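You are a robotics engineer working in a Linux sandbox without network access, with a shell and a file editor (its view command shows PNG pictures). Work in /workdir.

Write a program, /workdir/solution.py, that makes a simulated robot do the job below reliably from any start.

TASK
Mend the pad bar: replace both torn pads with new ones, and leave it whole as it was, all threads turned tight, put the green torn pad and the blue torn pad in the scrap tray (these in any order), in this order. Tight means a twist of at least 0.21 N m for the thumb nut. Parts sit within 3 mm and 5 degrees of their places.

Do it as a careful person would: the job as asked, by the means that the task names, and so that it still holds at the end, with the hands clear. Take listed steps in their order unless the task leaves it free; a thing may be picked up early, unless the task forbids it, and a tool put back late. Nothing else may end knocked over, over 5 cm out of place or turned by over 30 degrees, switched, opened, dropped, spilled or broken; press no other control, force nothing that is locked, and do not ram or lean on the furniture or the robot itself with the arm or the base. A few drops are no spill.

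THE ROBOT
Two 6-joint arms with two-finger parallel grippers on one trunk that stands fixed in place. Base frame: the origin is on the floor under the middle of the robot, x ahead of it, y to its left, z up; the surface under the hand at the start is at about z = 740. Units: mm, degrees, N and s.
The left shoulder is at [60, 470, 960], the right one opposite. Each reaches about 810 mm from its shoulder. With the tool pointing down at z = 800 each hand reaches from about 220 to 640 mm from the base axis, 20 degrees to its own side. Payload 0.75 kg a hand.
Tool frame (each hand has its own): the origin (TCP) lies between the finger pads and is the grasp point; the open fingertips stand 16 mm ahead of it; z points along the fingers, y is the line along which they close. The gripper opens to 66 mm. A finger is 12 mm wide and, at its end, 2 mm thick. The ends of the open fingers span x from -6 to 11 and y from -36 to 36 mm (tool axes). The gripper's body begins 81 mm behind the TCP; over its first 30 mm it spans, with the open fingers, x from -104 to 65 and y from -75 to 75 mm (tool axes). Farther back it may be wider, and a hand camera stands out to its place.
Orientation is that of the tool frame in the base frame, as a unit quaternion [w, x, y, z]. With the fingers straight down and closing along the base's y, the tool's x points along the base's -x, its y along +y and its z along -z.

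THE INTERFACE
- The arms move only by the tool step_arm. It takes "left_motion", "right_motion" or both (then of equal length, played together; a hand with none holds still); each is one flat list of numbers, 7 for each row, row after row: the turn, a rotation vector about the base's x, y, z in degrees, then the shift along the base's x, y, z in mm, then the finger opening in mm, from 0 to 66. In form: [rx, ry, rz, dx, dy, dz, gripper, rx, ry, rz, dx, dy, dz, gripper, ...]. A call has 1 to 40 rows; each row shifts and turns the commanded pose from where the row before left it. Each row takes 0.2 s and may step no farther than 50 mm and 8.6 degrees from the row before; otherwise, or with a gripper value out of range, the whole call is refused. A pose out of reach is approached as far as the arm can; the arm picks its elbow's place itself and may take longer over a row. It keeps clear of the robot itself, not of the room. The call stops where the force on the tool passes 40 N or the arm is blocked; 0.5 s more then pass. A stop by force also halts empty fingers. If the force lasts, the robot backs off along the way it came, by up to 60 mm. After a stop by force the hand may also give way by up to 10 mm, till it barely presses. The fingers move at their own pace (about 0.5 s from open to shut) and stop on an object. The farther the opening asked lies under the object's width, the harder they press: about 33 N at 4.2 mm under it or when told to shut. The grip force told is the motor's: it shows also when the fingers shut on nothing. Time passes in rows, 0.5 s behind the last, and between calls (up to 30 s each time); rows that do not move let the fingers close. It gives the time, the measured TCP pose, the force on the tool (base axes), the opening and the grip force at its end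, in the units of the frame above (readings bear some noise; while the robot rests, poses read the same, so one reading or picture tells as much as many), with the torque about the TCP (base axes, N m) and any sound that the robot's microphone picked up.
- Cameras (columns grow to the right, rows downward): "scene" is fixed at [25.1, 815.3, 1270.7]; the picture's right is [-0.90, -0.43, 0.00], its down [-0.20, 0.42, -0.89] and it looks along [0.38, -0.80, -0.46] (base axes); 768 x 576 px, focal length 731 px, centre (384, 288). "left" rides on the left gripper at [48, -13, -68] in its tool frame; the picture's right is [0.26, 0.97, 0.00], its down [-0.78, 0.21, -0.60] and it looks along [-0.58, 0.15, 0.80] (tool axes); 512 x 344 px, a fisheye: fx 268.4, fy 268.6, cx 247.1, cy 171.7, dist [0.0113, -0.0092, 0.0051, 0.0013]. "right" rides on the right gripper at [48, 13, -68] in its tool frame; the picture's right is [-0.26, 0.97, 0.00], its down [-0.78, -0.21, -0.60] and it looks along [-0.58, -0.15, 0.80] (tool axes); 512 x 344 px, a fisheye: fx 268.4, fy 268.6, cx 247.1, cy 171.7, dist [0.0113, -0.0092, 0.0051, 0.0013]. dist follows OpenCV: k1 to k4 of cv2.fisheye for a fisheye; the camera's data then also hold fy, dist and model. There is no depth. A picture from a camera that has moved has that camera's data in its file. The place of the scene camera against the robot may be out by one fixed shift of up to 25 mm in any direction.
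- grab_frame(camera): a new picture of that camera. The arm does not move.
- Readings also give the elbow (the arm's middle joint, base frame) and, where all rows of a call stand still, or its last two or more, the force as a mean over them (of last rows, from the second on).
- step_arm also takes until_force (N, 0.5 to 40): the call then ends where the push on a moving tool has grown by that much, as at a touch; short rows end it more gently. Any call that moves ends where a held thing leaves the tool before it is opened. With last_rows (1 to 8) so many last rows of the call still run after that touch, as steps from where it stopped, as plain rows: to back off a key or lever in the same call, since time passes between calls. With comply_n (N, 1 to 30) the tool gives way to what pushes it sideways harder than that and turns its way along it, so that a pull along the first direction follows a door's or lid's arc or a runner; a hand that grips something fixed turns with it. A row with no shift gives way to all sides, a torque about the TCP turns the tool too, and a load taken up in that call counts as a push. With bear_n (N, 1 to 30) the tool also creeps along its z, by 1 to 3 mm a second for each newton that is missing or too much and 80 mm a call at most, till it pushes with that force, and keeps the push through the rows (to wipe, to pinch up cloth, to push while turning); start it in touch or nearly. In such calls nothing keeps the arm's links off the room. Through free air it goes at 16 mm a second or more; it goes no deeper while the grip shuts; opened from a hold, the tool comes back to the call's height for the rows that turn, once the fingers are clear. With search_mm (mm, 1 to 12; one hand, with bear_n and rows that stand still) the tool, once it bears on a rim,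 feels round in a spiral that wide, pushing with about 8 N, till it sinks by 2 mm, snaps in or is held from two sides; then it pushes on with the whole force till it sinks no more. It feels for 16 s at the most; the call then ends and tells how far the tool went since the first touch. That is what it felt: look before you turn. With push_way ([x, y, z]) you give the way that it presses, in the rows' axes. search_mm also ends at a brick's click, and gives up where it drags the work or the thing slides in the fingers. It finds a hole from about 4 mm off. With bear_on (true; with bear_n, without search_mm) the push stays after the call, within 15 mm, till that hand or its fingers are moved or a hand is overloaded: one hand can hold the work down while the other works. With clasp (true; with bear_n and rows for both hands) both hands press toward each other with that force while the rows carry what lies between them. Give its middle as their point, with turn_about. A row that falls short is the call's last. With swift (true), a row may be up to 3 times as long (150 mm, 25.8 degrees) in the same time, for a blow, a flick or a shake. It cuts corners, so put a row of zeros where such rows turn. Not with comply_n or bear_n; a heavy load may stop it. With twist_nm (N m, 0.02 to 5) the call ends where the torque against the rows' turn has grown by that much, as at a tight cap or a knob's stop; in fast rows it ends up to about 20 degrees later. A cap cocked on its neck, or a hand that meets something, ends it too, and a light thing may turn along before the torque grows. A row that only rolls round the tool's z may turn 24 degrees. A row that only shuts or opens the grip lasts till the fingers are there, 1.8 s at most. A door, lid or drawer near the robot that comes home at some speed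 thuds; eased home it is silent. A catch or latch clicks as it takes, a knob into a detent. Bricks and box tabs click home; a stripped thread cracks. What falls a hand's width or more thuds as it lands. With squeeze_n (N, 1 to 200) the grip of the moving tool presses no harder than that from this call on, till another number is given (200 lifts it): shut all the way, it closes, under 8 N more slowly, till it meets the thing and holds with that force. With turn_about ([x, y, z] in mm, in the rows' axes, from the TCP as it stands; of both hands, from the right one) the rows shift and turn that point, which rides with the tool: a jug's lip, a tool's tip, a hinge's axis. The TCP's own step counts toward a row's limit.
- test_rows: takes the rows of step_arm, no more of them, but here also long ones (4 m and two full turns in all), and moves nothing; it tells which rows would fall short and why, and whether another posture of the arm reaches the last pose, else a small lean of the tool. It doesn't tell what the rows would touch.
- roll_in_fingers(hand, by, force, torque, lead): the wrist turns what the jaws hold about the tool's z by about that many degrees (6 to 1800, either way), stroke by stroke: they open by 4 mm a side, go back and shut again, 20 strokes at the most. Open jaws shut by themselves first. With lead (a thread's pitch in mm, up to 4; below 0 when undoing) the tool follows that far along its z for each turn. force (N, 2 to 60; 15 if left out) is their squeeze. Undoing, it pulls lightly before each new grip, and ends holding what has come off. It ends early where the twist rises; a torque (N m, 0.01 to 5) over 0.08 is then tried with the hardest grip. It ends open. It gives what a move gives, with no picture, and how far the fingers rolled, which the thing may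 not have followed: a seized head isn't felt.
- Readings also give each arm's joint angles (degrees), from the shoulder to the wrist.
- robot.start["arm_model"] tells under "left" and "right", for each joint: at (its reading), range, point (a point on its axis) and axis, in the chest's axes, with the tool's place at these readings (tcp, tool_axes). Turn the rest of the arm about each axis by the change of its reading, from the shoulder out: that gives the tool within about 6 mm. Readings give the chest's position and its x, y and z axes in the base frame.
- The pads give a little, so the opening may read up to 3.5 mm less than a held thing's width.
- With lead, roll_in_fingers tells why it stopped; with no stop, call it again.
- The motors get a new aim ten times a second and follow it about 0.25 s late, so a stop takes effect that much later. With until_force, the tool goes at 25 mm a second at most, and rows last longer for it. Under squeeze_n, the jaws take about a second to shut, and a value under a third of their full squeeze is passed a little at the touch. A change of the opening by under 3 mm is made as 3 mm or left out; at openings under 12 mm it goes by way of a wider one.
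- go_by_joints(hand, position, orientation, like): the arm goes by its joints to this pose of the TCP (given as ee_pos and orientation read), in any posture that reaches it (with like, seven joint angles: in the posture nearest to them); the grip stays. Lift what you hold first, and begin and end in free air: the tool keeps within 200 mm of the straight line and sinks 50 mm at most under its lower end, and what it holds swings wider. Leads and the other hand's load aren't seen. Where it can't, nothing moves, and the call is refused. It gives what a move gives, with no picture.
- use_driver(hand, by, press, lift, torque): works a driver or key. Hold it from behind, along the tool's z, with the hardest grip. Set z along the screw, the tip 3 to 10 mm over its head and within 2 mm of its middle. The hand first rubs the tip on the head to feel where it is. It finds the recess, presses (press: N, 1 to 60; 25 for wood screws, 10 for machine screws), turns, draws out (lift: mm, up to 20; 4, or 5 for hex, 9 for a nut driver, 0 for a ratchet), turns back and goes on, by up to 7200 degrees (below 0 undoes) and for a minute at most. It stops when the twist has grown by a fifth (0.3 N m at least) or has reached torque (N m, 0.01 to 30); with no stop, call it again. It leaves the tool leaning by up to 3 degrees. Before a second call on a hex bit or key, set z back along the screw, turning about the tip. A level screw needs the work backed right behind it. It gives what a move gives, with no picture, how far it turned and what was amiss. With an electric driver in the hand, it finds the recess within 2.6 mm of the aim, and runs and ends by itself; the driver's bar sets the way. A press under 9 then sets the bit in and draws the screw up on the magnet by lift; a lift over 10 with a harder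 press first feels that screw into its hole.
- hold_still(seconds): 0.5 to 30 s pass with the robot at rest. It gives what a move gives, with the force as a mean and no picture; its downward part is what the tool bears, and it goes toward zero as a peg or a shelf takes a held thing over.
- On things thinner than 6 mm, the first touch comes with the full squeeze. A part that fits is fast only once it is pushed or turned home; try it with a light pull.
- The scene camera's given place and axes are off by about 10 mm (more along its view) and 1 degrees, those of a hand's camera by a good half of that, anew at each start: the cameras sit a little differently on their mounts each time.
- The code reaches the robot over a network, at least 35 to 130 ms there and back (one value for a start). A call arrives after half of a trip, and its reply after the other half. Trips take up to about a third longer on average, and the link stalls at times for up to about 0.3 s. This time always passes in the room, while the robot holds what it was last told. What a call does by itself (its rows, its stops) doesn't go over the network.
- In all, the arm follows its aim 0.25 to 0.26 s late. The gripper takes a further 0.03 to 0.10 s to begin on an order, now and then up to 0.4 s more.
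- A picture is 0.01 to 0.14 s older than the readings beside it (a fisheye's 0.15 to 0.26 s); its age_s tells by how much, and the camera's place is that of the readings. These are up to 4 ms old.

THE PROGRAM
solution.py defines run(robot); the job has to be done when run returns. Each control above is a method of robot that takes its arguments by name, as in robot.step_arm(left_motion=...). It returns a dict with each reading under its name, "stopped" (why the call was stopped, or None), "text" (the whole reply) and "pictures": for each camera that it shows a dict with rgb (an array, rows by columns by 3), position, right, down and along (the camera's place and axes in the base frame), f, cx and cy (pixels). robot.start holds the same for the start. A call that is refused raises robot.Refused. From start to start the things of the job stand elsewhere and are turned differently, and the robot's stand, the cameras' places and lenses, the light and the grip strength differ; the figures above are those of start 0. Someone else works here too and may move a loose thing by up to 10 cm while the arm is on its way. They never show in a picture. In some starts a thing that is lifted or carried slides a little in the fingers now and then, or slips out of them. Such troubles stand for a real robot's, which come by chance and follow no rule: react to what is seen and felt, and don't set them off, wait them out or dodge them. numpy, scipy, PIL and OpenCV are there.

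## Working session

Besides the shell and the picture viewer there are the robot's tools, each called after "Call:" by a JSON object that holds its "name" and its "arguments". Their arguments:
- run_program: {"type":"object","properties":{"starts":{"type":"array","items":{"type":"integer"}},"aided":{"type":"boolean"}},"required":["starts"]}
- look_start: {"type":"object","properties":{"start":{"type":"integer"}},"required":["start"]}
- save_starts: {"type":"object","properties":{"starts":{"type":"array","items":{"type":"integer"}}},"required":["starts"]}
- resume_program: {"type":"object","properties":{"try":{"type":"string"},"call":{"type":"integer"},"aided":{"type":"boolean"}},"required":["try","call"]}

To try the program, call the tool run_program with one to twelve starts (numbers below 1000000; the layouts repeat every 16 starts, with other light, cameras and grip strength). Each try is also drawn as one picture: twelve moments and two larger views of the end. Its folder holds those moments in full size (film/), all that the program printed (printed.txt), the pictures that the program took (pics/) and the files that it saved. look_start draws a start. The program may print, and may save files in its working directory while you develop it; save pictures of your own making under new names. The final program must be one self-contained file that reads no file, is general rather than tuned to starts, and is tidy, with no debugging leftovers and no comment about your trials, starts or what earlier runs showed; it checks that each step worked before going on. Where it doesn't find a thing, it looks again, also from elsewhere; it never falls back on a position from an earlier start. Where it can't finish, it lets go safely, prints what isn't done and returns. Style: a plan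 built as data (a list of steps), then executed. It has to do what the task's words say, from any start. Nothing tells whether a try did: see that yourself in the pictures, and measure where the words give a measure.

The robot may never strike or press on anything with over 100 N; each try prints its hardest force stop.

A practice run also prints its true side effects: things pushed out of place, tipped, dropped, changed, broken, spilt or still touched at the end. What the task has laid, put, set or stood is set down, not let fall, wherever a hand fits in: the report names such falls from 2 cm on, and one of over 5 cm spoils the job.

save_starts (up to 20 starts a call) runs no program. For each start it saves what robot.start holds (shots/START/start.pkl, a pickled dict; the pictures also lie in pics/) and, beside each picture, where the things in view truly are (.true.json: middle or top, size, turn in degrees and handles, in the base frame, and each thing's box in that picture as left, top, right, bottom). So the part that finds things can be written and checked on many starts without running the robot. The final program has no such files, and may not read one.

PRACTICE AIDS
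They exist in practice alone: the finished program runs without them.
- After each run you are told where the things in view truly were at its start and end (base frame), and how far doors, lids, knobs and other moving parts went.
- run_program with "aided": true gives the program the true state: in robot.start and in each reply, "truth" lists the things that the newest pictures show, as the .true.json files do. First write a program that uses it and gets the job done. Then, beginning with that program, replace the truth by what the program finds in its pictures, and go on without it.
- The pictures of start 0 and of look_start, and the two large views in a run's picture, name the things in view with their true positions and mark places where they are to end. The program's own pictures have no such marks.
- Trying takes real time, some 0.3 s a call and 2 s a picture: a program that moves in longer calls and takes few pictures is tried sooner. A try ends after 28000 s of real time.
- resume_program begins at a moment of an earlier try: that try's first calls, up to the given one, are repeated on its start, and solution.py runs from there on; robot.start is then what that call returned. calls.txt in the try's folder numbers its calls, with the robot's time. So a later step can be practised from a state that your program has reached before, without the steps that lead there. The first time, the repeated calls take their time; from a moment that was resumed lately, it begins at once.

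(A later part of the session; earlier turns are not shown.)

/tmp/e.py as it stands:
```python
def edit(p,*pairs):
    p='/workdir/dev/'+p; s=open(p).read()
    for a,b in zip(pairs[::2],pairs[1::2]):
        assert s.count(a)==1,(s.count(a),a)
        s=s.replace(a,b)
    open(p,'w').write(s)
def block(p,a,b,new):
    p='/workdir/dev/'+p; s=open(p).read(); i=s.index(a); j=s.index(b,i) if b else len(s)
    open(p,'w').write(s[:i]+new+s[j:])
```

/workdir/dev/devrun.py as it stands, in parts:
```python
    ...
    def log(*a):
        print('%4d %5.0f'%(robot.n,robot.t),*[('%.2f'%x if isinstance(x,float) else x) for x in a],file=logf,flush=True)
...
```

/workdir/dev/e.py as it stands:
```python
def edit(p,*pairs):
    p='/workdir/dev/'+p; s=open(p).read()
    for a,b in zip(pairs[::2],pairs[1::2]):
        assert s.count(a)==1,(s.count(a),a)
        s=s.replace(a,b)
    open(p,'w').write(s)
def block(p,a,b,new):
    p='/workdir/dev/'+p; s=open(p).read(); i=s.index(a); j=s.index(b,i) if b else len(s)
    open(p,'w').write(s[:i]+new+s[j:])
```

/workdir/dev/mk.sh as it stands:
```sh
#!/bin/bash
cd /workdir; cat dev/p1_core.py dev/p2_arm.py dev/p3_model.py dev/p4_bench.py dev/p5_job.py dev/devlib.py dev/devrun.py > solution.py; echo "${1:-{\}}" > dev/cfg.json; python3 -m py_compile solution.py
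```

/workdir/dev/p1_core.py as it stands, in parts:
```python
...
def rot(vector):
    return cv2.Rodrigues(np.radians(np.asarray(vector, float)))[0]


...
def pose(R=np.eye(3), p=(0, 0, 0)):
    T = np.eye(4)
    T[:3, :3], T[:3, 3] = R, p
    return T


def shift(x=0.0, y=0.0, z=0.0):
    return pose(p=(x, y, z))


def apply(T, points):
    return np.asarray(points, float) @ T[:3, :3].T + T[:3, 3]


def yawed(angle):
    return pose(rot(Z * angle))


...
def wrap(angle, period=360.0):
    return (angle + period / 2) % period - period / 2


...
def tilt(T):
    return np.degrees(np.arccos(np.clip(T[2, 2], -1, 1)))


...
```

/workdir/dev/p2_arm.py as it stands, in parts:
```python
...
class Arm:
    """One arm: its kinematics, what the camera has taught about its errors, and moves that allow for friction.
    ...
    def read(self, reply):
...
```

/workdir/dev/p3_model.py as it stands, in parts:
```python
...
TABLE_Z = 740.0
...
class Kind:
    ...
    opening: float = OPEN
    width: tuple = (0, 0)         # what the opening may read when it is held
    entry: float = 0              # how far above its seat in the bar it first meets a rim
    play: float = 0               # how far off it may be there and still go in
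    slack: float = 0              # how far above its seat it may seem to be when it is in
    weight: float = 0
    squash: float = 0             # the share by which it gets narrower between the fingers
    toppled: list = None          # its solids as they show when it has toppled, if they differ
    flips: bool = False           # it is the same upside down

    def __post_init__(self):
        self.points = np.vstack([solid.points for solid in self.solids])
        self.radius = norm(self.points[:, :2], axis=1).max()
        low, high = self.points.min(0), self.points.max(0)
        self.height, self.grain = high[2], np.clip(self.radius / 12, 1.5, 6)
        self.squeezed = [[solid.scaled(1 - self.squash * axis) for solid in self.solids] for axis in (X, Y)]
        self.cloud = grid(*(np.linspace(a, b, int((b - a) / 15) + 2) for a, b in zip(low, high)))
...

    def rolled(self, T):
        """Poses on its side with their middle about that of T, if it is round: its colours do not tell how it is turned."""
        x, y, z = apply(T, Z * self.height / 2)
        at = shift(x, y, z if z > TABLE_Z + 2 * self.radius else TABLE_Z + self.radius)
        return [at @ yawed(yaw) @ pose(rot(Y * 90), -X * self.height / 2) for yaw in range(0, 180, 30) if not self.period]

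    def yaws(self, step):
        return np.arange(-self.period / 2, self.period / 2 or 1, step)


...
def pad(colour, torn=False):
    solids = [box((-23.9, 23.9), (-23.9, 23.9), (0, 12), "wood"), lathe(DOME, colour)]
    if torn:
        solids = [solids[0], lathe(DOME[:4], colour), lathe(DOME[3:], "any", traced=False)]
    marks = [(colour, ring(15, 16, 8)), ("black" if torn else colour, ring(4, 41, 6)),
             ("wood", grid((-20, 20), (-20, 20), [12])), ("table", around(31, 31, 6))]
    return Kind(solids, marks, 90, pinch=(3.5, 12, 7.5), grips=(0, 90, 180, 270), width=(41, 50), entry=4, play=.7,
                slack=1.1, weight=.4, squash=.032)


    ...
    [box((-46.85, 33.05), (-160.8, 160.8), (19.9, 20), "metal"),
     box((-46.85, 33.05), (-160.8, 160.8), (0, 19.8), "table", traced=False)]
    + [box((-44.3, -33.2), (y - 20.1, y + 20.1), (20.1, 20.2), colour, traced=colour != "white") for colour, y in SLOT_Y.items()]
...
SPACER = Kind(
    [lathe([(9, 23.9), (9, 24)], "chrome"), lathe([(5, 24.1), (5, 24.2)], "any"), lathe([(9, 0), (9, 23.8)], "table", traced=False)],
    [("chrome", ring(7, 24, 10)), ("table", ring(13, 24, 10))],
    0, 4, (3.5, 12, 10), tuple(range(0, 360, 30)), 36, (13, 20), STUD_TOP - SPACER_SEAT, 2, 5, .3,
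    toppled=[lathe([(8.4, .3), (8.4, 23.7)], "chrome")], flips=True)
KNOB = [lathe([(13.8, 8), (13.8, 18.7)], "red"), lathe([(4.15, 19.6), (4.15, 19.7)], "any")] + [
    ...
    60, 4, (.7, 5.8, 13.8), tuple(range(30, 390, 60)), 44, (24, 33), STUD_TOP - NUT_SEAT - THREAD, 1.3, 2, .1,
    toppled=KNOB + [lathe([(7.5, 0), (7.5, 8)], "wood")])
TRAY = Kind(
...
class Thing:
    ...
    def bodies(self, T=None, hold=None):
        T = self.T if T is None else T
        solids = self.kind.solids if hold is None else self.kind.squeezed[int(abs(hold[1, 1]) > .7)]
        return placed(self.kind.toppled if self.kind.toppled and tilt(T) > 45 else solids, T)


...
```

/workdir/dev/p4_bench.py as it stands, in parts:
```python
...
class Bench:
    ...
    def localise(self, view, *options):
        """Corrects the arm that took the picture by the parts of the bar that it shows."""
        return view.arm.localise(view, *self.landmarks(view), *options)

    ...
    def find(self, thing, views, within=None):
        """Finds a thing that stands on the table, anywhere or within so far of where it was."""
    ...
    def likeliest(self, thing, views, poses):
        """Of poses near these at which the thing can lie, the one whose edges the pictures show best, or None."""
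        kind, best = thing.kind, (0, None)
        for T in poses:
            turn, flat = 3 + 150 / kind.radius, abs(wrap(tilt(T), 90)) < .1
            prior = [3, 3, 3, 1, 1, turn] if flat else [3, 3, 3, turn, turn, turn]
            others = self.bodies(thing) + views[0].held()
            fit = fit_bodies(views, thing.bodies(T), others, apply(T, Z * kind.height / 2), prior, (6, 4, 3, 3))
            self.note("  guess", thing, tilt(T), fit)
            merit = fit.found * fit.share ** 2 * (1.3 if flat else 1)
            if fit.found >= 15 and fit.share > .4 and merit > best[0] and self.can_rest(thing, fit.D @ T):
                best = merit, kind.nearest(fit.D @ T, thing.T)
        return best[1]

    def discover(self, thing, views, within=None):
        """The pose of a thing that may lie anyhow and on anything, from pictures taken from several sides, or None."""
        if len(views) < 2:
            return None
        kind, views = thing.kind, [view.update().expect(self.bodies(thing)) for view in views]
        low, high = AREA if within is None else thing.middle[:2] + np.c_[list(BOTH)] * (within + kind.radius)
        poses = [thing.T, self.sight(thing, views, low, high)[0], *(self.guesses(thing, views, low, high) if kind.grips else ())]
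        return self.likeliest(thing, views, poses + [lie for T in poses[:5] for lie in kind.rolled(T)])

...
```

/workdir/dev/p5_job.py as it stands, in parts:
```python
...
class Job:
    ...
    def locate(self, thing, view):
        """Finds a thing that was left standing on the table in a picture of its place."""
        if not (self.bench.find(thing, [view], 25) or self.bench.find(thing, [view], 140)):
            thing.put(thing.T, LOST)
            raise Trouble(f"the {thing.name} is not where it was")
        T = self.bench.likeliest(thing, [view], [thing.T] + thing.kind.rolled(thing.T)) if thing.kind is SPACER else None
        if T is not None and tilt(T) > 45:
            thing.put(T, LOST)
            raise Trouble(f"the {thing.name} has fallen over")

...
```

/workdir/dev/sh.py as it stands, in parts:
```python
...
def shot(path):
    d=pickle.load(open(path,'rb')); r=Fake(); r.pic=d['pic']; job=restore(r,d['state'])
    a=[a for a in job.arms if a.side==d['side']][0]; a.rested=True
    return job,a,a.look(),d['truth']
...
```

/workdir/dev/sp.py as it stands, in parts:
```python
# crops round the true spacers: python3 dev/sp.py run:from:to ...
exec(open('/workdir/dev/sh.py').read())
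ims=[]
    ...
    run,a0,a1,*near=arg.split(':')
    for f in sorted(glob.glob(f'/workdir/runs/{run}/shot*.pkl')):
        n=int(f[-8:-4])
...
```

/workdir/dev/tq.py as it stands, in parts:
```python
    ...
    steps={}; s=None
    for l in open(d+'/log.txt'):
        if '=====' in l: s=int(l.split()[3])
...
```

```bash
cd /workdir; python3 - <<'E'
exec(open('/workdir/dev/e.py').read())
block('p3_model.py','    def rolled(self','    def yaws(self','''    def tipped(self, T):
        """The poses in which it can lie tipped over, with its middle about that of T."""
        at, middle = shift(*apply(T, Z * self.height / 2)), shift(z=-self.height / 2)
        for tip, yaw in product(self.tips, range(0, 180 if self.flips else 360, 30)):
            lie = at @ yawed(yaw) @ pose(rot(Y * tip)) @ middle
            low = apply(lie, self.points)[:, 2].min() - TABLE_Z
            yield shift(z=-low * (low < 9)) @ lie

''')
edit('p3_model.py','''    flips: bool = False ''','''    tips: tuple = ()              # the tilts at which it comes to rest when it topples
    flips: bool = False ''','''slack=1.1, weight=.4, squash=.032)''','''slack=1.1, weight=.4, squash=.032, tips=(90, 114))''',
'''"chrome")], flips=True)''','''"chrome")], tips=(90,), flips=True)''','''(7.5, 8)], "wood")])''','''(7.5, 8)], "wood")], tips=(41, 90))''',
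'''self.kind.toppled and tilt(T) > 45''','''self.kind.toppled and tilt(T) > 35''')
edit('p4_bench.py','''abs(wrap(tilt(T), 90)) < .1''','''np.isclose(tilt(T), (0, 180, *kind.tips), atol=.1).any()''','''poses + [lie for T in poses[:5] for lie in kind.rolled(T)]''','''poses + [lie for T in poses[:4] for lie in kind.tipped(T)]''')
edit('p5_job.py','''        T = self.bench.likeliest(thing, [view], [thing.T] + thing.kind.rolled(thing.T)) if thing.kind is SPACER else None
        if T is not None and tilt(T) > 45:''','''        T = self.bench.likeliest(thing, [view], [thing.T, *thing.kind.tipped(thing.T)]) if thing.kind.toppled else None
        if T is not None and tilt(T) > 30:''')
E
cat > dev/lo.py <<'E'
# false alarms of the fallen-over test
exec(open('/workdir/dev/sh.py').read()); Arm.note=lambda *a:None
import collections; c=collections.Counter(); out=[]
for d in sorted(x for g in sys.argv[1].split() for x in glob.glob('/workdir/runs/'+g)):
    for l in open(d+'/log.txt'):
        w=l.split()
        if len(w)>4 and w[2]=='find' and w[4] in('spacer','nut'):
            job,a,v,tr=shot(f'{d}/shot{int(w[0]):04d}.pkl'); b=job.bench; t=job.things[w[3]+' '+w[4]]; b.localise(v)
            if not b.find(t,[v],25): continue
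            rec=[]; b.note=lambda w,t,s,f: rec.append(f.found*f.share**2); t0=time.time()
            T=b.likeliest(t,[v],[t.T,*t.kind.tipped(t.T)]); r=max(rec[1:])/max(rec[0],1e-3); c[w[4],None if T is None else tilt(T)>30]+=1
            out.append((w[4],r))
            if r>.75: print(d[-12:],w[0],t.name,'%.1f %.1f'%(rec[0],max(rec[1:])),T is not None and round(tilt(T)),'%.1fs'%(time.time()-t0))
print(c)
for k in('spacer','nut'): print(k,np.percentile([r for n,r in out if n==k],[10,50,90,97]))
E
(python3 dev/lo.py '053* 052*' > /tmp/lo.txt 2>&1 &) ; for k in spacer nut pad; do python3 dev/d3.py $k | sed -E 's/ [0-9]+:[0-9]+\/[0-9.]+//g' | grep -v "true tilt 0 z 7[456]"; done; sleep 20; cat /tmp/lo.txt
```

```text
87 left  true tilt 90 z 749 | [1.4 0.4 1.8] tilt 90 yaw 59 | [-0.5  1.2  0.3] tilt 90 yaw 61 5.5s
87 right true tilt 110 z 752 | [-0.1  0.7 -3.6] tilt 90 yaw -94 | [ 1.   1.1 -1.3] tilt 90 yaw -88 5.5s
88 right true tilt 90 z 749 | [-0.8  0.1 -1. ] tilt 90 yaw 2 | [ 0.8 -0.8 -0.5] tilt 90 yaw 174 5.9s
90 right true tilt 90 z 781 | [ 0.4  1.  -0.1] tilt 90 yaw 96 | [2.6 3.9 4.1] tilt 90 yaw 1 4.9s
91 right true tilt 90 z 749 | [127.4 -47.8   0.3] tilt 11 yaw -4 | [-0.2  0.8  0.5] tilt 90 yaw -176 6.0s
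94 left  true tilt 90 z 749 | [-0.1 -1.9 -1.6] tilt 90 yaw -147 | [0.2 0.4 0.7] tilt 90 yaw -137 5.9s
94 right true tilt 90 z 749 | [1.5 0.6 0.6] tilt 90 yaw -81 | [-0.3  0.5  3.4] tilt 90 yaw -77 5.2s
95 right true tilt 90 z 749 | [-0.9  0.2 -1.6] tilt 90 yaw -144 | [ 1.3 -1.1  0.8] tilt 90 yaw -140 5.0s
87 right true tilt 20 z 771 | [-0.3 -1.9 -3.9] tilt 0 yaw -101 | [-0.2  0.2  0.8] tilt 17 yaw -110 16.8s
88 right true tilt 90 z 756 | [ 2.7 -6.3 -0.4] tilt 90 yaw 116 | [ 0.8 -0.6 -1.7] tilt 90 yaw -66 15.5s
90 right true tilt 180 z 749 | [-1.   0.8 -0.5] tilt 180 yaw 127 | [-0.4 -0.2  1.4] tilt 180 yaw 96 15.9s
94 right true tilt 41 z 752 | [1.2 0.3 0.5] tilt 41 yaw -139 | [ 0.8  0.6 -0.2] tilt 41 yaw -138 13.6s
87 torn  true tilt 86 z 766 | [ 1.8 -0.1 -0.2] tilt 89 yaw -170 | [ 1.   0.2 -1.5] tilt 88 yaw -169 12.6s
88 torn  true tilt 93 z 763 | [ 0.2 -0.2  0.4] tilt 90 yaw -37 | [-0.2 -0.6  2.7] tilt 92 yaw -37 12.0s
90 torn  true tilt 0 z 771 | [-0.3  1.3 -0.1] tilt 0 yaw -92 | [-0.2 -0.1  0.8] tilt 1 yaw -174 11.9s
91 torn  true tilt 114 z 757 | [-0.  -0.9  1.7] tilt 113 yaw 113 | [ 0.  -0.5  1.4] tilt 113 yaw 113 10.5s
94 torn  true tilt 114 z 757 | [ 0.2 -1.   0.1] tilt 114 yaw 45 | [-0.  -1.2  1.1] tilt 113 yaw 46 11.4s
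95 torn  true tilt 114 z 757 | [-0.6  0.7  1.4] tilt 114 yaw 36 | [0.4 1.1 0. ] tilt 113 yaw 36 9.9s
/053_start39 291 right spacer 3.4 9.6 90 0.1s
/053_start39 529 right spacer 4.8 16.9 90 0.1s
/053_start39 657 right spacer 4.6 21.4 90 0.1s
/053_start39 660 right spacer 4.6 8.2 90 0.1s
Counter({('nut', np.False_): 40, ('spacer', np.False_): 38, ('spacer', np.True_): 4, ('nut', np.True_): 2})
spacer [0.07 0.15 0.41 3.35]
nut [0.22 0.33 0.45 0.55]
```

```bash
cd /workdir; python3 - <<'E'
exec(open('/workdir/dev/e.py').read())
edit('p5_job.py','''if thing.kind.toppled else None
        if T is not None and tilt(T) > 30:''','''if thing.kind is SPACER else None
        if T is not None and tilt(T) > 45:''')
edit('p3_model.py','''(-160.8, 160.8), (0, 19.8), "table"''','''(-160.8, 160.8), (-20, 19.8), "table"''')
E
python3 dev/d3.py spacer | grep "^9[01] right" | cut -c1-150; dev/mk.sh '{"last":13,"seed":1,"slip":{"spacer":[2,130]}}'
```

```text
90 right true tilt 90 z 781 | [ 0.4  1.  -0.1] tilt 90 yaw 96 90:58/0.73 90:55/0.70 90:44/0.56 | [2.6 3.9 4.1] tilt 90 yaw 1 90:55/0.47 90:51/0.43 90:
91 right true tilt 90 z 749 | [127.4 -47.8   0.3] tilt 11 yaw -4 7:28/0.52 90:15/0.65 0:24/0.47 | [-0.2  0.8  0.5] tilt 90 yaw -176 82:65/0.70 90:62/0
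```

Call:
{"name": "run_program", "arguments": {"starts": [36,38,39,48,49,50,53,56,58,61], "aided": true}}

```text
start 36: the program ran to its end; ended at 852 s after 533 calls; force stops 0; side effects: none; picture: runs/054_start36/film.png
truly, at the start (base frame, mm): silicone pad middle [329.0, -63.0, 763.0], turned 80.0 degrees; silicone pad middle [435.0, 82.0, 783.0], turned -90.0 degrees; silicone pad middle [435.0, 18.0, 783.0], turned -90.0 degrees; silicone pad middle [555.0, -112.0, 763.0], turned -47.0 degrees; clamp plate middle [435.0, 50.0, 776.0], turned -90.0 degrees; steel spacer middle [435.0, 192.0, 792.0], turned -90.0 degrees; steel spacer middle [435.0, -92.0, 792.0], turned -90.0 degrees; thumb nut middle [435.0, 192.0, 813.0], turned -90.0 degrees; thumb nut middle [435.0, -92.0, 813.0], turned -90.0 degrees; torn pad middle [435.0, 146.0, 783.0], turned -90.0 degrees; torn pad middle [435.0, -46.0, 783.0], turned -90.0 degrees; scrap tray top [418.0, -342.0, 744.0], turned 105.0 degrees; scrap tray middle [418.0, -342.0, 755.0], turned 105.0 degrees; pad bar leaflet middle [650.0, 185.0, 873.0], turned -73.0 degrees
truly, at the end (base frame, mm): silicone pad middle [435.0, 145.0, 783.0], turned 0.0 degrees; silicone pad middle [435.0, 82.0, 783.0], turned -90.0 degrees; silicone pad middle [435.0, 18.0, 783.0], turned -90.0 degrees; silicone pad middle [435.0, -46.0, 783.0], turned 1.0 degrees; clamp plate middle [435.0, 49.0, 776.0], turned -90.0 degrees; steel spacer middle [435.0, 193.0, 792.0], turned -99.0 degrees; steel spacer middle [434.0, -93.0, 792.0], turned -39.0 degrees; thumb nut middle [391.0, -191.0, 749.0], turned 75.0 degrees; torn pad middle [421.0, 397.0, 763.0], turned -60.0 degrees; torn pad middle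 [543.0, -263.0, 763.0], turned -90.0 degrees; scrap tray top [418.0, -342.0, 744.0], turned 105.0 degrees; scrap tray middle [418.0, -342.0, 755.0], turned 105.0 degrees; pad bar leaflet middle [650.0, 185.0, 873.0], turned -73.0 degrees
remove left spacer: the left arm stopped: the held thing left the tool
remove left spacer: injected slip
fit right spacer: injected slip
steps 13 real 668 s cpu 49 MB 306

start 38: the program ran to its end; ended at 843 s after 507 calls; force stops 0; side effects: none; picture: runs/054_start38/film.png
truly, at the start (base frame, mm): silicone pad middle [230.0, -100.0, 763.0], turned 135.0 degrees; silicone pad middle [335.0, 182.0, 783.0], turned -90.0 degrees; silicone pad middle [335.0, 118.0, 783.0], turned -90.0 degrees; silicone pad middle [439.0, 152.0, 763.0], turned -63.0 degrees; clamp plate middle [335.0, 150.0, 776.0], turned -90.0 degrees; steel spacer middle [335.0, 292.0, 792.0], turned -90.0 degrees; steel spacer middle [335.0, 8.0, 792.0], turned -90.0 degrees; thumb nut middle [335.0, 292.0, 813.0], turned -90.0 degrees; thumb nut middle [335.0, 8.0, 813.0], turned -90.0 degrees; torn pad middle [335.0, 246.0, 783.0], turned -90.0 degrees; torn pad middle [335.0, 54.0, 783.0], turned -90.0 degrees; scrap tray top [326.0, -260.0, 744.0], turned -157.0 degrees; scrap tray middle [326.0, -260.0, 755.0], turned -157.0 degrees; pad bar leaflet middle [597.0, 158.0, 873.0], turned -88.0 degrees
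truly, at the end (base frame, mm): silicone pad middle [335.0, 246.0, 783.0], turned 0.0 degrees; silicone pad middle [335.0, 182.0, 783.0], turned -90.0 degrees; silicone pad middle [335.0, 118.0, 783.0], turned -90.0 degrees; silicone pad middle [336.0, 53.0, 783.0], turned 0.0 degrees; clamp plate middle [335.0, 149.0, 776.0], turned -90.0 degrees; steel spacer middle [336.0, 292.0, 792.0], turned -180.0 degrees; steel spacer middle [335.0, 8.0, 792.0], turned -57.0 degrees; thumb nut middle [539.0, 502.0, 749.0], turned 57.0 degrees; thumb nut middle [538.0, 595.0, 749.0], turned 90.0 degrees; torn pad middle [463.0, 563.0, 763.0], turned -60.0 degrees; torn pad middle [401.0, 637.0, 763.0], turned -90.0 degrees; scrap tray middle [326.0, -260.0, 755.0], turned -157.0 degrees; pad bar leaflet middle [597.0, 158.0, 873.0], turned -88.0 degrees
remove left spacer: injected slip
fit left spacer: injected slip
steps 13 real 709 s cpu 58 MB 298

start 39: the program ran to its end; ended at 776 s after 468 calls; force stops 1, the hardest at 40 N; side effects: none; picture: runs/054_start39/film.png
truly, at the start (base frame, mm): silicone pad middle [329.0, -267.0, 763.0], turned 145.0 degrees; silicone pad middle [385.0, 182.0, 783.0], turned -90.0 degrees; silicone pad middle [385.0, 118.0, 783.0], turned -90.0 degrees; silicone pad middle [303.0, 79.0, 763.0], turned -158.0 degrees; clamp plate middle [385.0, 150.0, 776.0], turned -90.0 degrees; steel spacer middle [385.0, 292.0, 792.0], turned -90.0 degrees; steel spacer middle [385.0, 8.0, 792.0], turned -90.0 degrees; thumb nut middle [385.0, 292.0, 813.0], turned -90.0 degrees; thumb nut middle [385.0, 8.0, 813.0], turned -90.0 degrees; torn pad middle [385.0, 246.0, 783.0], turned -90.0 degrees; torn pad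 middle [385.0, 54.0, 783.0], turned -90.0 degrees; scrap tray top [460.0, -175.0, 744.0], turned -90.0 degrees; pad bar leaflet middle [595.0, 259.0, 873.0], turned -87.0 degrees; scrap tray middle [460.0, -175.0, 755.0], turned -90.0 degrees
truly, at the end (base frame, mm): silicone pad middle [386.0, 245.0, 783.0], turned 90.0 degrees; silicone pad middle [385.0, 182.0, 783.0], turned -90.0 degrees; silicone pad middle [385.0, 118.0, 783.0], turned -90.0 degrees; silicone pad middle [386.0, 53.0, 783.0], turned 90.0 degrees; clamp plate middle [385.0, 150.0, 776.0], turned -90.0 degrees; steel spacer middle [385.0, 292.0, 792.0], turned -101.0 degrees; steel spacer middle [386.0, 7.0, 792.0], turned 150.0 degrees; scrap tray top [460.0, -175.0, 744.0], turned -90.0 degrees; scrap tray middle [460.0, -175.0, 755.0], turned -90.0 degrees; pad bar leaflet middle [595.0, 259.0, 873.0], turned -87.0 degrees
remove plate: the left arm stopped: the force on the tool passed its limit at 40 N (the readings are from after the stop)
fit left spacer: injected slip
steps 13 real 645 s cpu 52 MB 298

start 48: the program ran to its end; ended at 466 s after 280 calls; force stops 7, the hardest at 40 N; side effects: none; picture: runs/054_start48/film.png
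truly, at the start (base frame, mm): silicone pad middle [280.0, 40.0, 763.0], turned 159.0 degrees; silicone pad middle [435.0, 232.0, 783.0], turned -90.0 degrees; silicone pad middle [435.0, 168.0, 783.0], turned -90.0 degrees; silicone pad middle [365.0, -190.0, 763.0], turned 163.0 degrees; clamp plate middle [435.0, 200.0, 776.0], turned -90.0 degrees; steel spacer middle [435.0, 342.0, 792.0], turned -90.0 degrees; steel spacer middle [435.0, 58.0, 792.0], turned -90.0 degrees; thumb nut middle [435.0, 342.0, 813.0], turned -90.0 degrees; thumb nut middle [435.0, 58.0, 813.0], turned -90.0 degrees; torn pad middle [435.0, 296.0, 783.0], turned -90.0 degrees; torn pad middle [435.0, 104.0, 783.0], turned -90.0 degrees; scrap tray top [510.0, -125.0, 744.0], turned -90.0 degrees; scrap tray middle [510.0, -125.0, 755.0], turned -90.0 degrees; pad bar leaflet middle [668.0, 259.0, 873.0], turned -86.0 degrees
truly, at the end (base frame, mm): silicone pad middle [280.0, 40.0, 763.0], turned 159.0 degrees; silicone pad middle [435.0, 232.0, 783.0], turned -90.0 degrees; silicone pad middle [435.0, 168.0, 783.0], turned -90.0 degrees; silicone pad middle [365.0, -190.0, 763.0], turned 163.0 degrees; clamp plate middle [435.0, 200.0, 776.0], turned -90.0 degrees; steel spacer middle [482.0, 515.0, 752.0], turned -61.0 degrees; steel spacer middle [435.0, 58.0, 792.0], turned -91.0 degrees; thumb nut middle [480.0, 441.0, 749.0], turned 53.0 degrees; thumb nut middle [557.0, 560.0, 749.0], turned 102.0 degrees; torn pad middle [435.0, 296.0, 783.0], turned -90.0 degrees; torn pad middle [435.0, 104.0, 783.0], turned -90.0 degrees; scrap tray top [510.0, -125.0, 744.0], turned -90.0 degrees; scrap tray middle [510.0, -125.0, 755.0], turned -90.0 degrees; pad bar leaflet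 middle [668.0, 259.0, 873.0], turned -86.0 degrees
remove right spacer: injected slip
remove right spacer: the left arm stopped: the force on the tool passed its limit at 40 N (the readings are from after the stop)
remove right spacer: the left arm stopped: the force on the tool passed its limit at 40 N (the readings are from after the stop)
remove right spacer: the left arm stopped: the force on the tool passed its limit at 40 N (the readings are from after the stop)
remove right spacer: the left arm stopped: the force on the tool passed its limit at 40 N (the readings are from after the stop)
remove right spacer: the left arm stopped: the force on the tool passed its limit at 40 N (the readings are from after the stop)
remove right spacer: the left arm stopped: the force on the tool passed its limit at 40 N (the readings are from after the stop)
remove right spacer: the left arm stopped: the force on the tool passed its limit at 40 N (the readings are from after the stop)
FAILED 4 ('remove', 'right spacer') 280
steps 4 real 376 s cpu 41 MB 307

start 49: the program ran to its end; ended at 738 s after 467 calls; force stops 0; side effects: none; picture: runs/054_start49/film.png
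truly, at the start (base frame, mm): silicone pad middle [594.0, 130.0, 763.0], turned 72.0 degrees; silicone pad middle [485.0, 232.0, 783.0], turned -90.0 degrees; silicone pad middle [485.0, 168.0, 783.0], turned -90.0 degrees; silicone pad middle [407.0, 136.0, 763.0], turned 85.0 degrees; clamp plate middle [485.0, 200.0, 776.0], turned -90.0 degrees; steel spacer middle [485.0, 342.0, 792.0], turned -90.0 degrees; steel spacer middle [485.0, 58.0, 792.0], turned -90.0 degrees; thumb nut middle [485.0, 342.0, 813.0], turned -90.0 degrees; thumb nut middle [485.0, 58.0, 813.0], turned -90.0 degrees; torn pad middle [485.0, 296.0, 783.0], turned -90.0 degrees; torn pad middle [485.0, 104.0, 783.0], turned -90.0 degrees; scrap tray top [422.0, -204.0, 744.0], turned -149.0 degrees; scrap tray middle [422.0, -204.0, 755.0], turned -149.0 degrees
truly, at the end (base frame, mm): silicone pad middle [486.0, 296.0, 783.0], turned 0.0 degrees; silicone pad middle [485.0, 232.0, 783.0], turned -90.0 degrees; silicone pad middle [485.0, 168.0, 783.0], turned -90.0 degrees; silicone pad middle [486.0, 104.0, 783.0], turned 0.0 degrees; clamp plate middle [486.0, 200.0, 776.0], turned -90.0 degrees; steel spacer middle [486.0, 342.0, 792.0], turned -124.0 degrees; steel spacer middle [485.0, 57.0, 792.0], turned 58.0 degrees; thumb nut middle [479.0, 526.0, 749.0], turned 118.0 degrees; thumb nut middle [314.0, 181.0, 749.0], turned 91.0 degrees; torn pad middle [494.0, 454.0, 763.0], turned -90.0 degrees; torn pad middle [554.0, 603.0, 763.0], turned -90.0 degrees; scrap tray top [422.0, -204.0, 744.0], turned -149.0 degrees; scrap tray middle [422.0, -204.0, 755.0], turned -149.0 degrees; pad bar leaflet middle [771.0, 298.0, 873.0], turned -93.0 degrees
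remove left spacer: injected slip
fit left spacer: injected slip
steps 13 real 596 s cpu 42 MB 305

start 50: the program ran to its end; ended at 944 s after 553 calls; force stops 0; side effects: none; picture: runs/054_start50/film.png
truly, at the start (base frame, mm): silicone pad middle [377.0, 39.0, 763.0], turned -57.0 degrees; silicone pad middle [485.0, 82.0, 783.0], turned -90.0 degrees; silicone pad middle [485.0, 18.0, 783.0], turned -90.0 degrees; silicone pad middle [315.0, -82.0, 763.0], turned -107.0 degrees; clamp plate middle [485.0, 50.0, 776.0], turned -90.0 degrees; steel spacer middle [485.0, 192.0, 792.0], turned -90.0 degrees; steel spacer middle [485.0, -92.0, 792.0], turned -90.0 degrees; thumb nut middle [485.0, 192.0, 813.0], turned -90.0 degrees; thumb nut middle [485.0, -92.0, 813.0], turned -90.0 degrees; torn pad middle [485.0, 146.0, 783.0], turned -90.0 degrees; torn pad middle [485.0, -46.0, 783.0], turned -90.0 degrees; scrap tray top [452.0, -359.0, 744.0], turned -96.0 degrees; pad bar leaflet middle [678.0, 56.0, 873.0], turned -79.0 degrees; scrap tray middle [452.0, -359.0, 755.0], turned -96.0 degrees
truly, at the end (base frame, mm): silicone pad middle [485.0, 146.0, 783.0], turned -90.0 degrees; silicone pad middle [485.0, 18.0, 783.0], turned -90.0 degrees; silicone pad middle [485.0, -46.0, 783.0], turned 0.0 degrees; clamp plate middle [486.0, 49.0, 776.0], turned -90.0 degrees; steel spacer middle [485.0, 192.0, 792.0], turned -125.0 degrees; steel spacer middle [485.0, -93.0, 792.0], turned 90.0 degrees; thumb nut middle [378.0, 169.0, 749.0], turned 116.0 degrees; thumb nut middle [454.0, -187.0, 749.0], turned 72.0 degrees; torn pad middle [589.0, 441.0, 763.0], turned -90.0 degrees; torn pad middle [363.0, -174.0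, 763.0], turned -60.0 degrees; scrap tray top [452.0, -359.0, 744.0], turned -96.0 degrees; pad bar leaflet middle [678.0, 56.0, 873.0], turned -79.0 degrees; scrap tray middle [452.0, -359.0, 755.0], turned -96.0 degrees
remove left spacer: injected slip
fit new green pad: the new green pad is not where it was
fit right spacer: injected slip
steps 13 real 742 s cpu 77 MB 306

start 53: the program ran to its end; ended at 794 s after 502 calls; force stops 0; side effects: none; picture: runs/054_start53/film.png
truly, at the start (base frame, mm): silicone pad middle [339.0, 185.0, 763.0], turned -72.0 degrees; silicone pad middle [435.0, 132.0, 783.0], turned -90.0 degrees; silicone pad middle [435.0, 68.0, 783.0], turned -90.0 degrees; silicone pad middle [310.0, -348.0, 763.0], turned -50.0 degrees; clamp plate middle [435.0, 100.0, 776.0], turned -90.0 degrees; steel spacer middle [435.0, 242.0, 792.0], turned -90.0 degrees; steel spacer middle [435.0, -42.0, 792.0], turned -90.0 degrees; thumb nut middle [435.0, 242.0, 813.0], turned -90.0 degrees; thumb nut middle [435.0, -42.0, 813.0], turned -90.0 degrees; torn pad middle [435.0, 196.0, 783.0], turned -90.0 degrees; torn pad middle [435.0, 4.0, 783.0], turned -90.0 degrees; scrap tray top [510.0, -225.0, 744.0], turned -90.0 degrees; scrap tray middle [510.0, -225.0, 755.0], turned -90.0 degrees; pad bar leaflet middle [606.0, 173.0, 873.0], turned -92.0 degrees
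truly, at the end (base frame, mm): silicone pad middle [436.0, 195.0, 783.0], turned -90.0 degrees; silicone pad middle [435.0, 132.0, 783.0], turned -90.0 degrees; silicone pad middle [435.0, 68.0, 783.0], turned -90.0 degrees; silicone pad middle [435.0, 4.0, 783.0], turned -180.0 degrees; clamp plate middle [435.0, 99.0, 776.0], turned -90.0 degrees; steel spacer middle [434.0, 242.0, 792.0], turned -150.0 degrees; steel spacer middle [436.0, -42.0, 792.0], turned -59.0 degrees; thumb nut middle [553.0, 471.0, 749.0], turned 118.0 degrees; thumb nut middle [389.0, -143.0, 749.0], turned 123.0 degrees; torn pad middle [359.0, 322.0, 763.0], turned -75.0 degrees; torn pad middle [498.0, -384.0, 763.0], turned -90.0 degrees; scrap tray top [510.0, -225.0, 744.0], turned -90.0 degrees; scrap tray middle [510.0, -225.0, 755.0], turned -90.0 degrees; pad bar leaflet middle [606.0, 173.0, 873.0], turned -92.0 degrees
remove left spacer: injected slip
fit left spacer: injected slip
steps 13 real 665 s cpu 50 MB 305

start 56: the program ran to its end; ended at 995 s after 632 calls; force stops 1, the hardest at 49 N; side effects: none; picture: runs/054_start56/film.png
truly, at the start (base frame, mm): silicone pad middle [401.0, 183.0, 763.0], turned 43.0 degrees; silicone pad middle [535.0, 232.0, 783.0], turned -90.0 degrees; silicone pad middle [535.0, 168.0, 783.0], turned -90.0 degrees; silicone pad middle [476.0, -139.0, 763.0], turned 162.0 degrees; clamp plate middle [535.0, 200.0, 776.0], turned -90.0 degrees; steel spacer middle [535.0, 342.0, 792.0], turned -90.0 degrees; steel spacer middle [535.0, 58.0, 792.0], turned -90.0 degrees; thumb nut middle [535.0, 342.0, 813.0], turned -90.0 degrees; thumb nut middle [535.0, 58.0, 813.0], turned -90.0 degrees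; torn pad middle [535.0, 296.0, 783.0], turned -90.0 degrees; torn pad middle [535.0, 104.0, 783.0], turned -90.0 degrees; scrap tray top [610.0, -125.0, 744.0], turned -90.0 degrees; scrap tray middle [610.0, -125.0, 755.0], turned -90.0 degrees
truly, at the end (base frame, mm): silicone pad middle [535.0, 295.0, 783.0], turned 0.0 degrees; silicone pad middle [535.0, 232.0, 783.0], turned -90.0 degrees; silicone pad middle [535.0, 168.0, 783.0], turned -90.0 degrees; silicone pad middle [535.0, 104.0, 783.0], turned 90.0 degrees; clamp plate middle [535.0, 200.0, 776.0], turned -90.0 degrees; steel spacer middle [534.0, 342.0, 792.0], turned -152.0 degrees; steel spacer middle [535.0, 57.0, 792.0], turned -91.0 degrees; thumb nut middle [564.0, 517.0, 749.0], turned 88.0 degrees; thumb nut middle [415.0, 71.0, 749.0], turned -72.0 degrees; torn pad middle [516.0, 446.0, 763.0], turned -90.0 degrees; torn pad middle [343.0, 104.0, 763.0], turned -90.0 degrees; scrap tray top [610.0, -125.0, 744.0], turned -90.0 degrees; scrap tray middle [610.0, -125.0, 755.0], turned -90.0 degrees; pad bar leaflet middle [725.0, 254.0, 873.0], turned -85.0 degrees
remove left spacer: injected slip
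fit left spacer: injected slip
steps 13 real 785 s cpu 52 MB 306

start 58: the program ran to its end; ended at 1221 s after 754 calls; force stops 0; side effects: none; picture: runs/054_start58/film.png
truly, at the start (base frame, mm): silicone pad middle [448.0, -95.0, 763.0], turned 129.0 degrees; silicone pad middle [535.0, 182.0, 783.0], turned -90.0 degrees; silicone pad middle [535.0, 118.0, 783.0], turned -90.0 degrees; silicone pad middle [470.0, -235.0, 763.0], turned -51.0 degrees; clamp plate middle [535.0, 150.0, 776.0], turned -90.0 degrees; steel spacer middle [535.0, 292.0, 792.0], turned -90.0 degrees; steel spacer middle [535.0, 8.0, 792.0], turned -90.0 degrees; thumb nut middle [535.0, 292.0, 813.0], turned -90.0 degrees; thumb nut middle [535.0, 8.0, 813.0], turned -90.0 degrees; torn pad middle [535.0, 246.0, 783.0], turned -90.0 degrees; torn pad middle [535.0, 54.0, 783.0], turned -90.0 degrees; scrap tray top [610.0, -175.0, 744.0], turned -90.0 degrees; scrap tray middle [610.0, -175.0, 755.0], turned -90.0 degrees
truly, at the end (base frame, mm): silicone pad middle [535.0, 245.0, 783.0], turned 90.0 degrees; silicone pad middle [535.0, 182.0, 783.0], turned -90.0 degrees; silicone pad middle [535.0, 118.0, 783.0], turned -90.0 degrees; silicone pad middle [534.0, 54.0, 783.0], turned 0.0 degrees; clamp plate middle [535.0, 150.0, 776.0], turned -90.0 degrees; steel spacer middle [536.0, 291.0, 792.0], turned -152.0 degrees; steel spacer middle [535.0, 8.0, 792.0], turned -92.0 degrees; scrap tray top [610.0, -175.0, 744.0], turned -90.0 degrees; scrap tray middle [610.0, -175.0, 755.0], turned -90.0 degrees; pad bar leaflet middle [832.0, 147.0, 873.0], turned -92.0 degrees
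remove left spacer: injected slip
remove right spacer: injected slip
steps 13 real 937 s cpu 63 MB 297

start 61: the program ran to its end; ended at 1072 s after 580 calls; force stops 0; side effects: none; picture: runs/054_start61/film.png
truly, at the start (base frame, mm): silicone pad middle [591.0, -150.0, 763.0], turned 9.0 degrees; silicone pad middle [485.0, 132.0, 783.0], turned -90.0 degrees; silicone pad middle [485.0, 68.0, 783.0], turned -90.0 degrees; silicone pad middle [367.0, 29.0, 763.0], turned 52.0 degrees; clamp plate middle [485.0, 100.0, 776.0], turned -90.0 degrees; steel spacer middle [485.0, 242.0, 792.0], turned -90.0 degrees; steel spacer middle [485.0, -42.0, 792.0], turned -90.0 degrees; thumb nut middle [485.0, 242.0, 813.0], turned -90.0 degrees; thumb nut middle [485.0, -42.0, 813.0], turned -90.0 degrees; torn pad middle [485.0, 196.0, 783.0], turned -90.0 degrees; torn pad middle [485.0, 4.0, 783.0], turned -90.0 degrees; scrap tray top [445.0, -329.0, 744.0], turned 136.0 degrees; scrap tray middle [445.0, -329.0, 755.0], turned 136.0 degrees
truly, at the end (base frame, mm): silicone pad middle [591.0, -150.0, 763.0], turned 9.0 degrees; silicone pad middle [485.0, 132.0, 783.0], turned -90.0 degrees; silicone pad middle [485.0, 68.0, 783.0], turned -90.0 degrees; silicone pad middle [367.0, 29.0, 763.0], turned 52.0 degrees; clamp plate middle [485.0, 100.0, 776.0], turned -90.0 degrees; steel spacer middle [482.0, 419.0, 752.0], turned -78.0 degrees; steel spacer middle [534.0, -318.0, 749.0], turned -138.0 degrees; thumb nut middle [527.0, 360.0, 749.0], turned 62.0 degrees; thumb nut middle [476.0, -150.0, 749.0], turned -104.0 degrees; torn pad middle [485.0, 196.0, 783.0], turned -90.0 degrees; torn pad middle [485.0, 4.0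, 783.0], turned -90.0 degrees; scrap tray top [445.0, -330.0, 744.0], turned 135.0 degrees; scrap tray middle [445.0, -330.0, 755.0], turned 135.0 degrees; pad bar leaflet middle [769.0, 3.0, 873.0], turned -88.0 degrees
remove right spacer: injected slip
remove right spacer: no hand gets at the right spacer
remove right spacer: no hand gets at the right spacer
remove right spacer: no hand gets at the right spacer
remove right spacer: no hand gets at the right spacer
remove right spacer: no hand gets at the right spacer
remove right spacer: no hand gets at the right spacer
remove right spacer: no hand gets at the right spacer
FAILED 4 ('remove', 'right spacer') 580
steps 4 real 770 s cpu 88 MB 298
```

```bash
cd /workdir; echo 48; sed -n '/SLIP/,$p' runs/054_start48/log.txt | grep -v "guess" | cut -c1-150 | head -14; grep -n "stop" runs/054_start48/calls.txt | head -3 | cut -c1-250;  sed -n '226,242p' runs/054_start48/calls.txt | cut -c1-120; echo 56; grep -n -i "stop" runs/054_start56/calls.txt | cut -c1-250; grep -E "SLIP|FOUND|TROUBLE|===== 1[12]|spacer" runs/054_start56/log.txt | grep -vE "guess|refit|hold" | cut -c1-150; echo 39; grep -B12 -A8 "TROUBLE the left arm stopped: the force" runs/054_start39/log.txt | cut -c1-150
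```

```text
48
 222   394 SLIP right spacer [   0.77 -142.25   62.41]
 224   397 TROUBLE injected slip
 228   400     refit right spacer 0.00 5 0.14 [-0.16 -0.09  1.    0.04 -0.32 -0.02]
 228   400 UNSEEN right spacer
 228   400     localise left 111 0.90 [-0.68 -0.72  0.06  0.47 -0.75 -0.01]
 231   403     refit right spacer 0.00 4 0.11 [-0.08 -0.17  0.54  0.24 -0.03 -0.  ]
 231   403 UNSEEN right spacer
 231   403     localise left 119 0.92 [-0.54 -0.61  0.08  0.53 -0.68 -0.01]
 232   407 TROUBLE the left arm stopped: the force on the tool passed its limit at 40 N (the readings are from after the stop)
 236   411     refit right spacer 0.00 5 0.14 [-0.08 -0.17  0.61  0.26 -0.05  0.02]
 236   411 UNSEEN right spacer
 236   411     localise left 101 0.95 [-0.74 -0.68  0.09  0.5  -0.72 -0.06]
 239   414     refit right spacer 0.00 6 0.16 [-0.32 -0.06  1.25 -0.11 -0.54 -0.04]
 239   414 UNSEEN right spacer
226 399.3 s step_arm
227 400.1 s step_arm
228 400.1 s grab_frame
229 402.3 s step_arm
230 403.1 s step_arm
231 403.1 s grab_frame
232 407.4 s step_arm
233 408.2 s step_arm
234 410.2 s step_arm
235 411.0 s step_arm
236 411.0 s grab_frame
237 413.2 s step_arm
238 413.9 s step_arm
239 414.0 s grab_frame
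240 417.6 s step_arm
241 418.4 s step_arm
242 420.4 s step_arm
56
 138   233 ===== 2 remove left spacer
 141   240 seat left spacer [0. 0. 0.] 0.00
 144   246 take left spacer left [ 0.65  0.87  0.97  0.15 -0.25  0.14]
 152   256     vacant left spacer 0.00
 154   260 SLIP left spacer [-14.77 379.28   1.39]
 156   262 TROUBLE injected slip
 166   275     vacant left spacer 0.00
 168   279 down left spacer [ 1.89 -0.39  2.   -0.03 -0.22 -0.13] [-10.7  -3.2   5.9]
 173   284     find left spacer 0.75 47 1.00 [ 0.68 -2.52 -1.37  0.07  0.04 -3.  ]
 347   585 ===== 4 remove right spacer
 350   590 seat right spacer [0. 0. 0.] 0.00
 354   597 take right spacer left [-0.54 -0.49  0.56  0.08 -0.26 -0.  ]
 362   609     vacant right spacer 0.00
 364   613 down right spacer [ 2.05 -1.63 -0.26 -0.25 -0.4  -0.19] [-4.9  2.6  5.9]
 369   618     find right spacer 0.74 42 0.88 [ 0.18 -0.79 -0.5   0.01  0.    1.71]
 567   903 ===== 11 fit left spacer
 570   909     find left spacer 0.74 46 0.96 [ 1.04  0.1  -0.81  0.    0.03 -0.64]
 573   914 take left spacer left [-0.34  0.3   0.31  0.07  0.04  0.12]
 583   927 SLIP left spacer [ -0.14 142.47  69.22]
 585   930 TROUBLE injected slip
 603   955 seat left spacer [0. 0. 0.] 0.00
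 603   955 ===== 12 fit right spacer
 606   961     find right spacer 0.74 42 0.88 [-0.11  0.14 -0.47 -0.03  0.02  5.87]
 609   967 take right spacer left [ 0.52  0.26  0.4  -0.11  0.02  0.1 ]
 624   987 insert right spacer [ 0.63  0.01 39.86] [-0.68  0.13 28.  ] [-0.67  0.22 27.88  0.21 -0.44  0.11]
 627   990 insert right spacer [ 0.63  0.01 39.86] [ 0.49 -0.65  0.  ] [ 0.54 -1.07 -0.49 -0.74  0.05 -0.28]
 632   995 seat right spacer [0. 0. 0.] 0.00
39
 254   457     refit plate 0.00 326 0.82 [ 0.07  0.42  0.29  0.14 -0.23  0.03]
 254   457 hold plate [ 0.49  0.09 -0.17 -0.21  0.14 -0.09]
 254   457     flex bar 0.00 282 0.92 [-0.23  0.8  -0.45 -0.62  0.06 -0.26]
 254   457 pull 54.00 [-0.94  0.09 53.36  1.06 -0.04  0.35]
 257   460     refit plate 0.00 326 0.80 [0.08 0.72 0.36 0.08 0.04 0.03]
 257   460 hold plate [ 0.79  0.08 -0.17  0.05  0.08 -0.02]
 257   460     localise left 278 0.92 [-0.1   1.   -0.24 -0.47  0.02 -0.17]
 260   464     refit plate 0.00 349 0.86 [ 0.12  1.05  0.91 -0.76 -0.88  0.24]
 260   464 hold plate [ 1.18  0.19 -0.63 -0.8  -0.75 -0.46]
 260   464     localise left 74 0.82 [ 0.09  0.35  0.24  0.1  -0.13  0.12]
 260   464     vacant plate 0.00
 262   469 down plate [ 0.96  0.79  2.19  0.29 -0.4   0.28] [-8.1  7.  20.9]
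 263   470 TROUBLE the left arm stopped: the force on the tool passed its limit at 40 N (the readings are from after the stop)
 267   475 ===== 6 remove torn green pad
 270   480     localise left 490 0.94 [-0.14  1.13 -0.11 -0.25 -0.01  0.09]
 270   480     refit torn green pad 0.00 113 0.96 [-0.06  0.52  0.63  0.67  0.44 -0.  ]
 270   480 seat torn green pad [-0.12  0.6   0.63] 0.80
 273   485 take torn green pad left [-1.01  0.99 -0.49  0.17  0.08 -0.05]
 278   490     refit torn green pad 0.00 120 0.98 [ 0.18 -1.01 -0.08 -1.05 -0.64  0.21]
 278   490 hold torn green pad [-1.14  0.26  0.06 -0.63 -1.06 -0.2 ]
 278   490     localise left 266 0.90 [-0.34 -0.08 -0.3  -0.23 -0.02  0.06]
```

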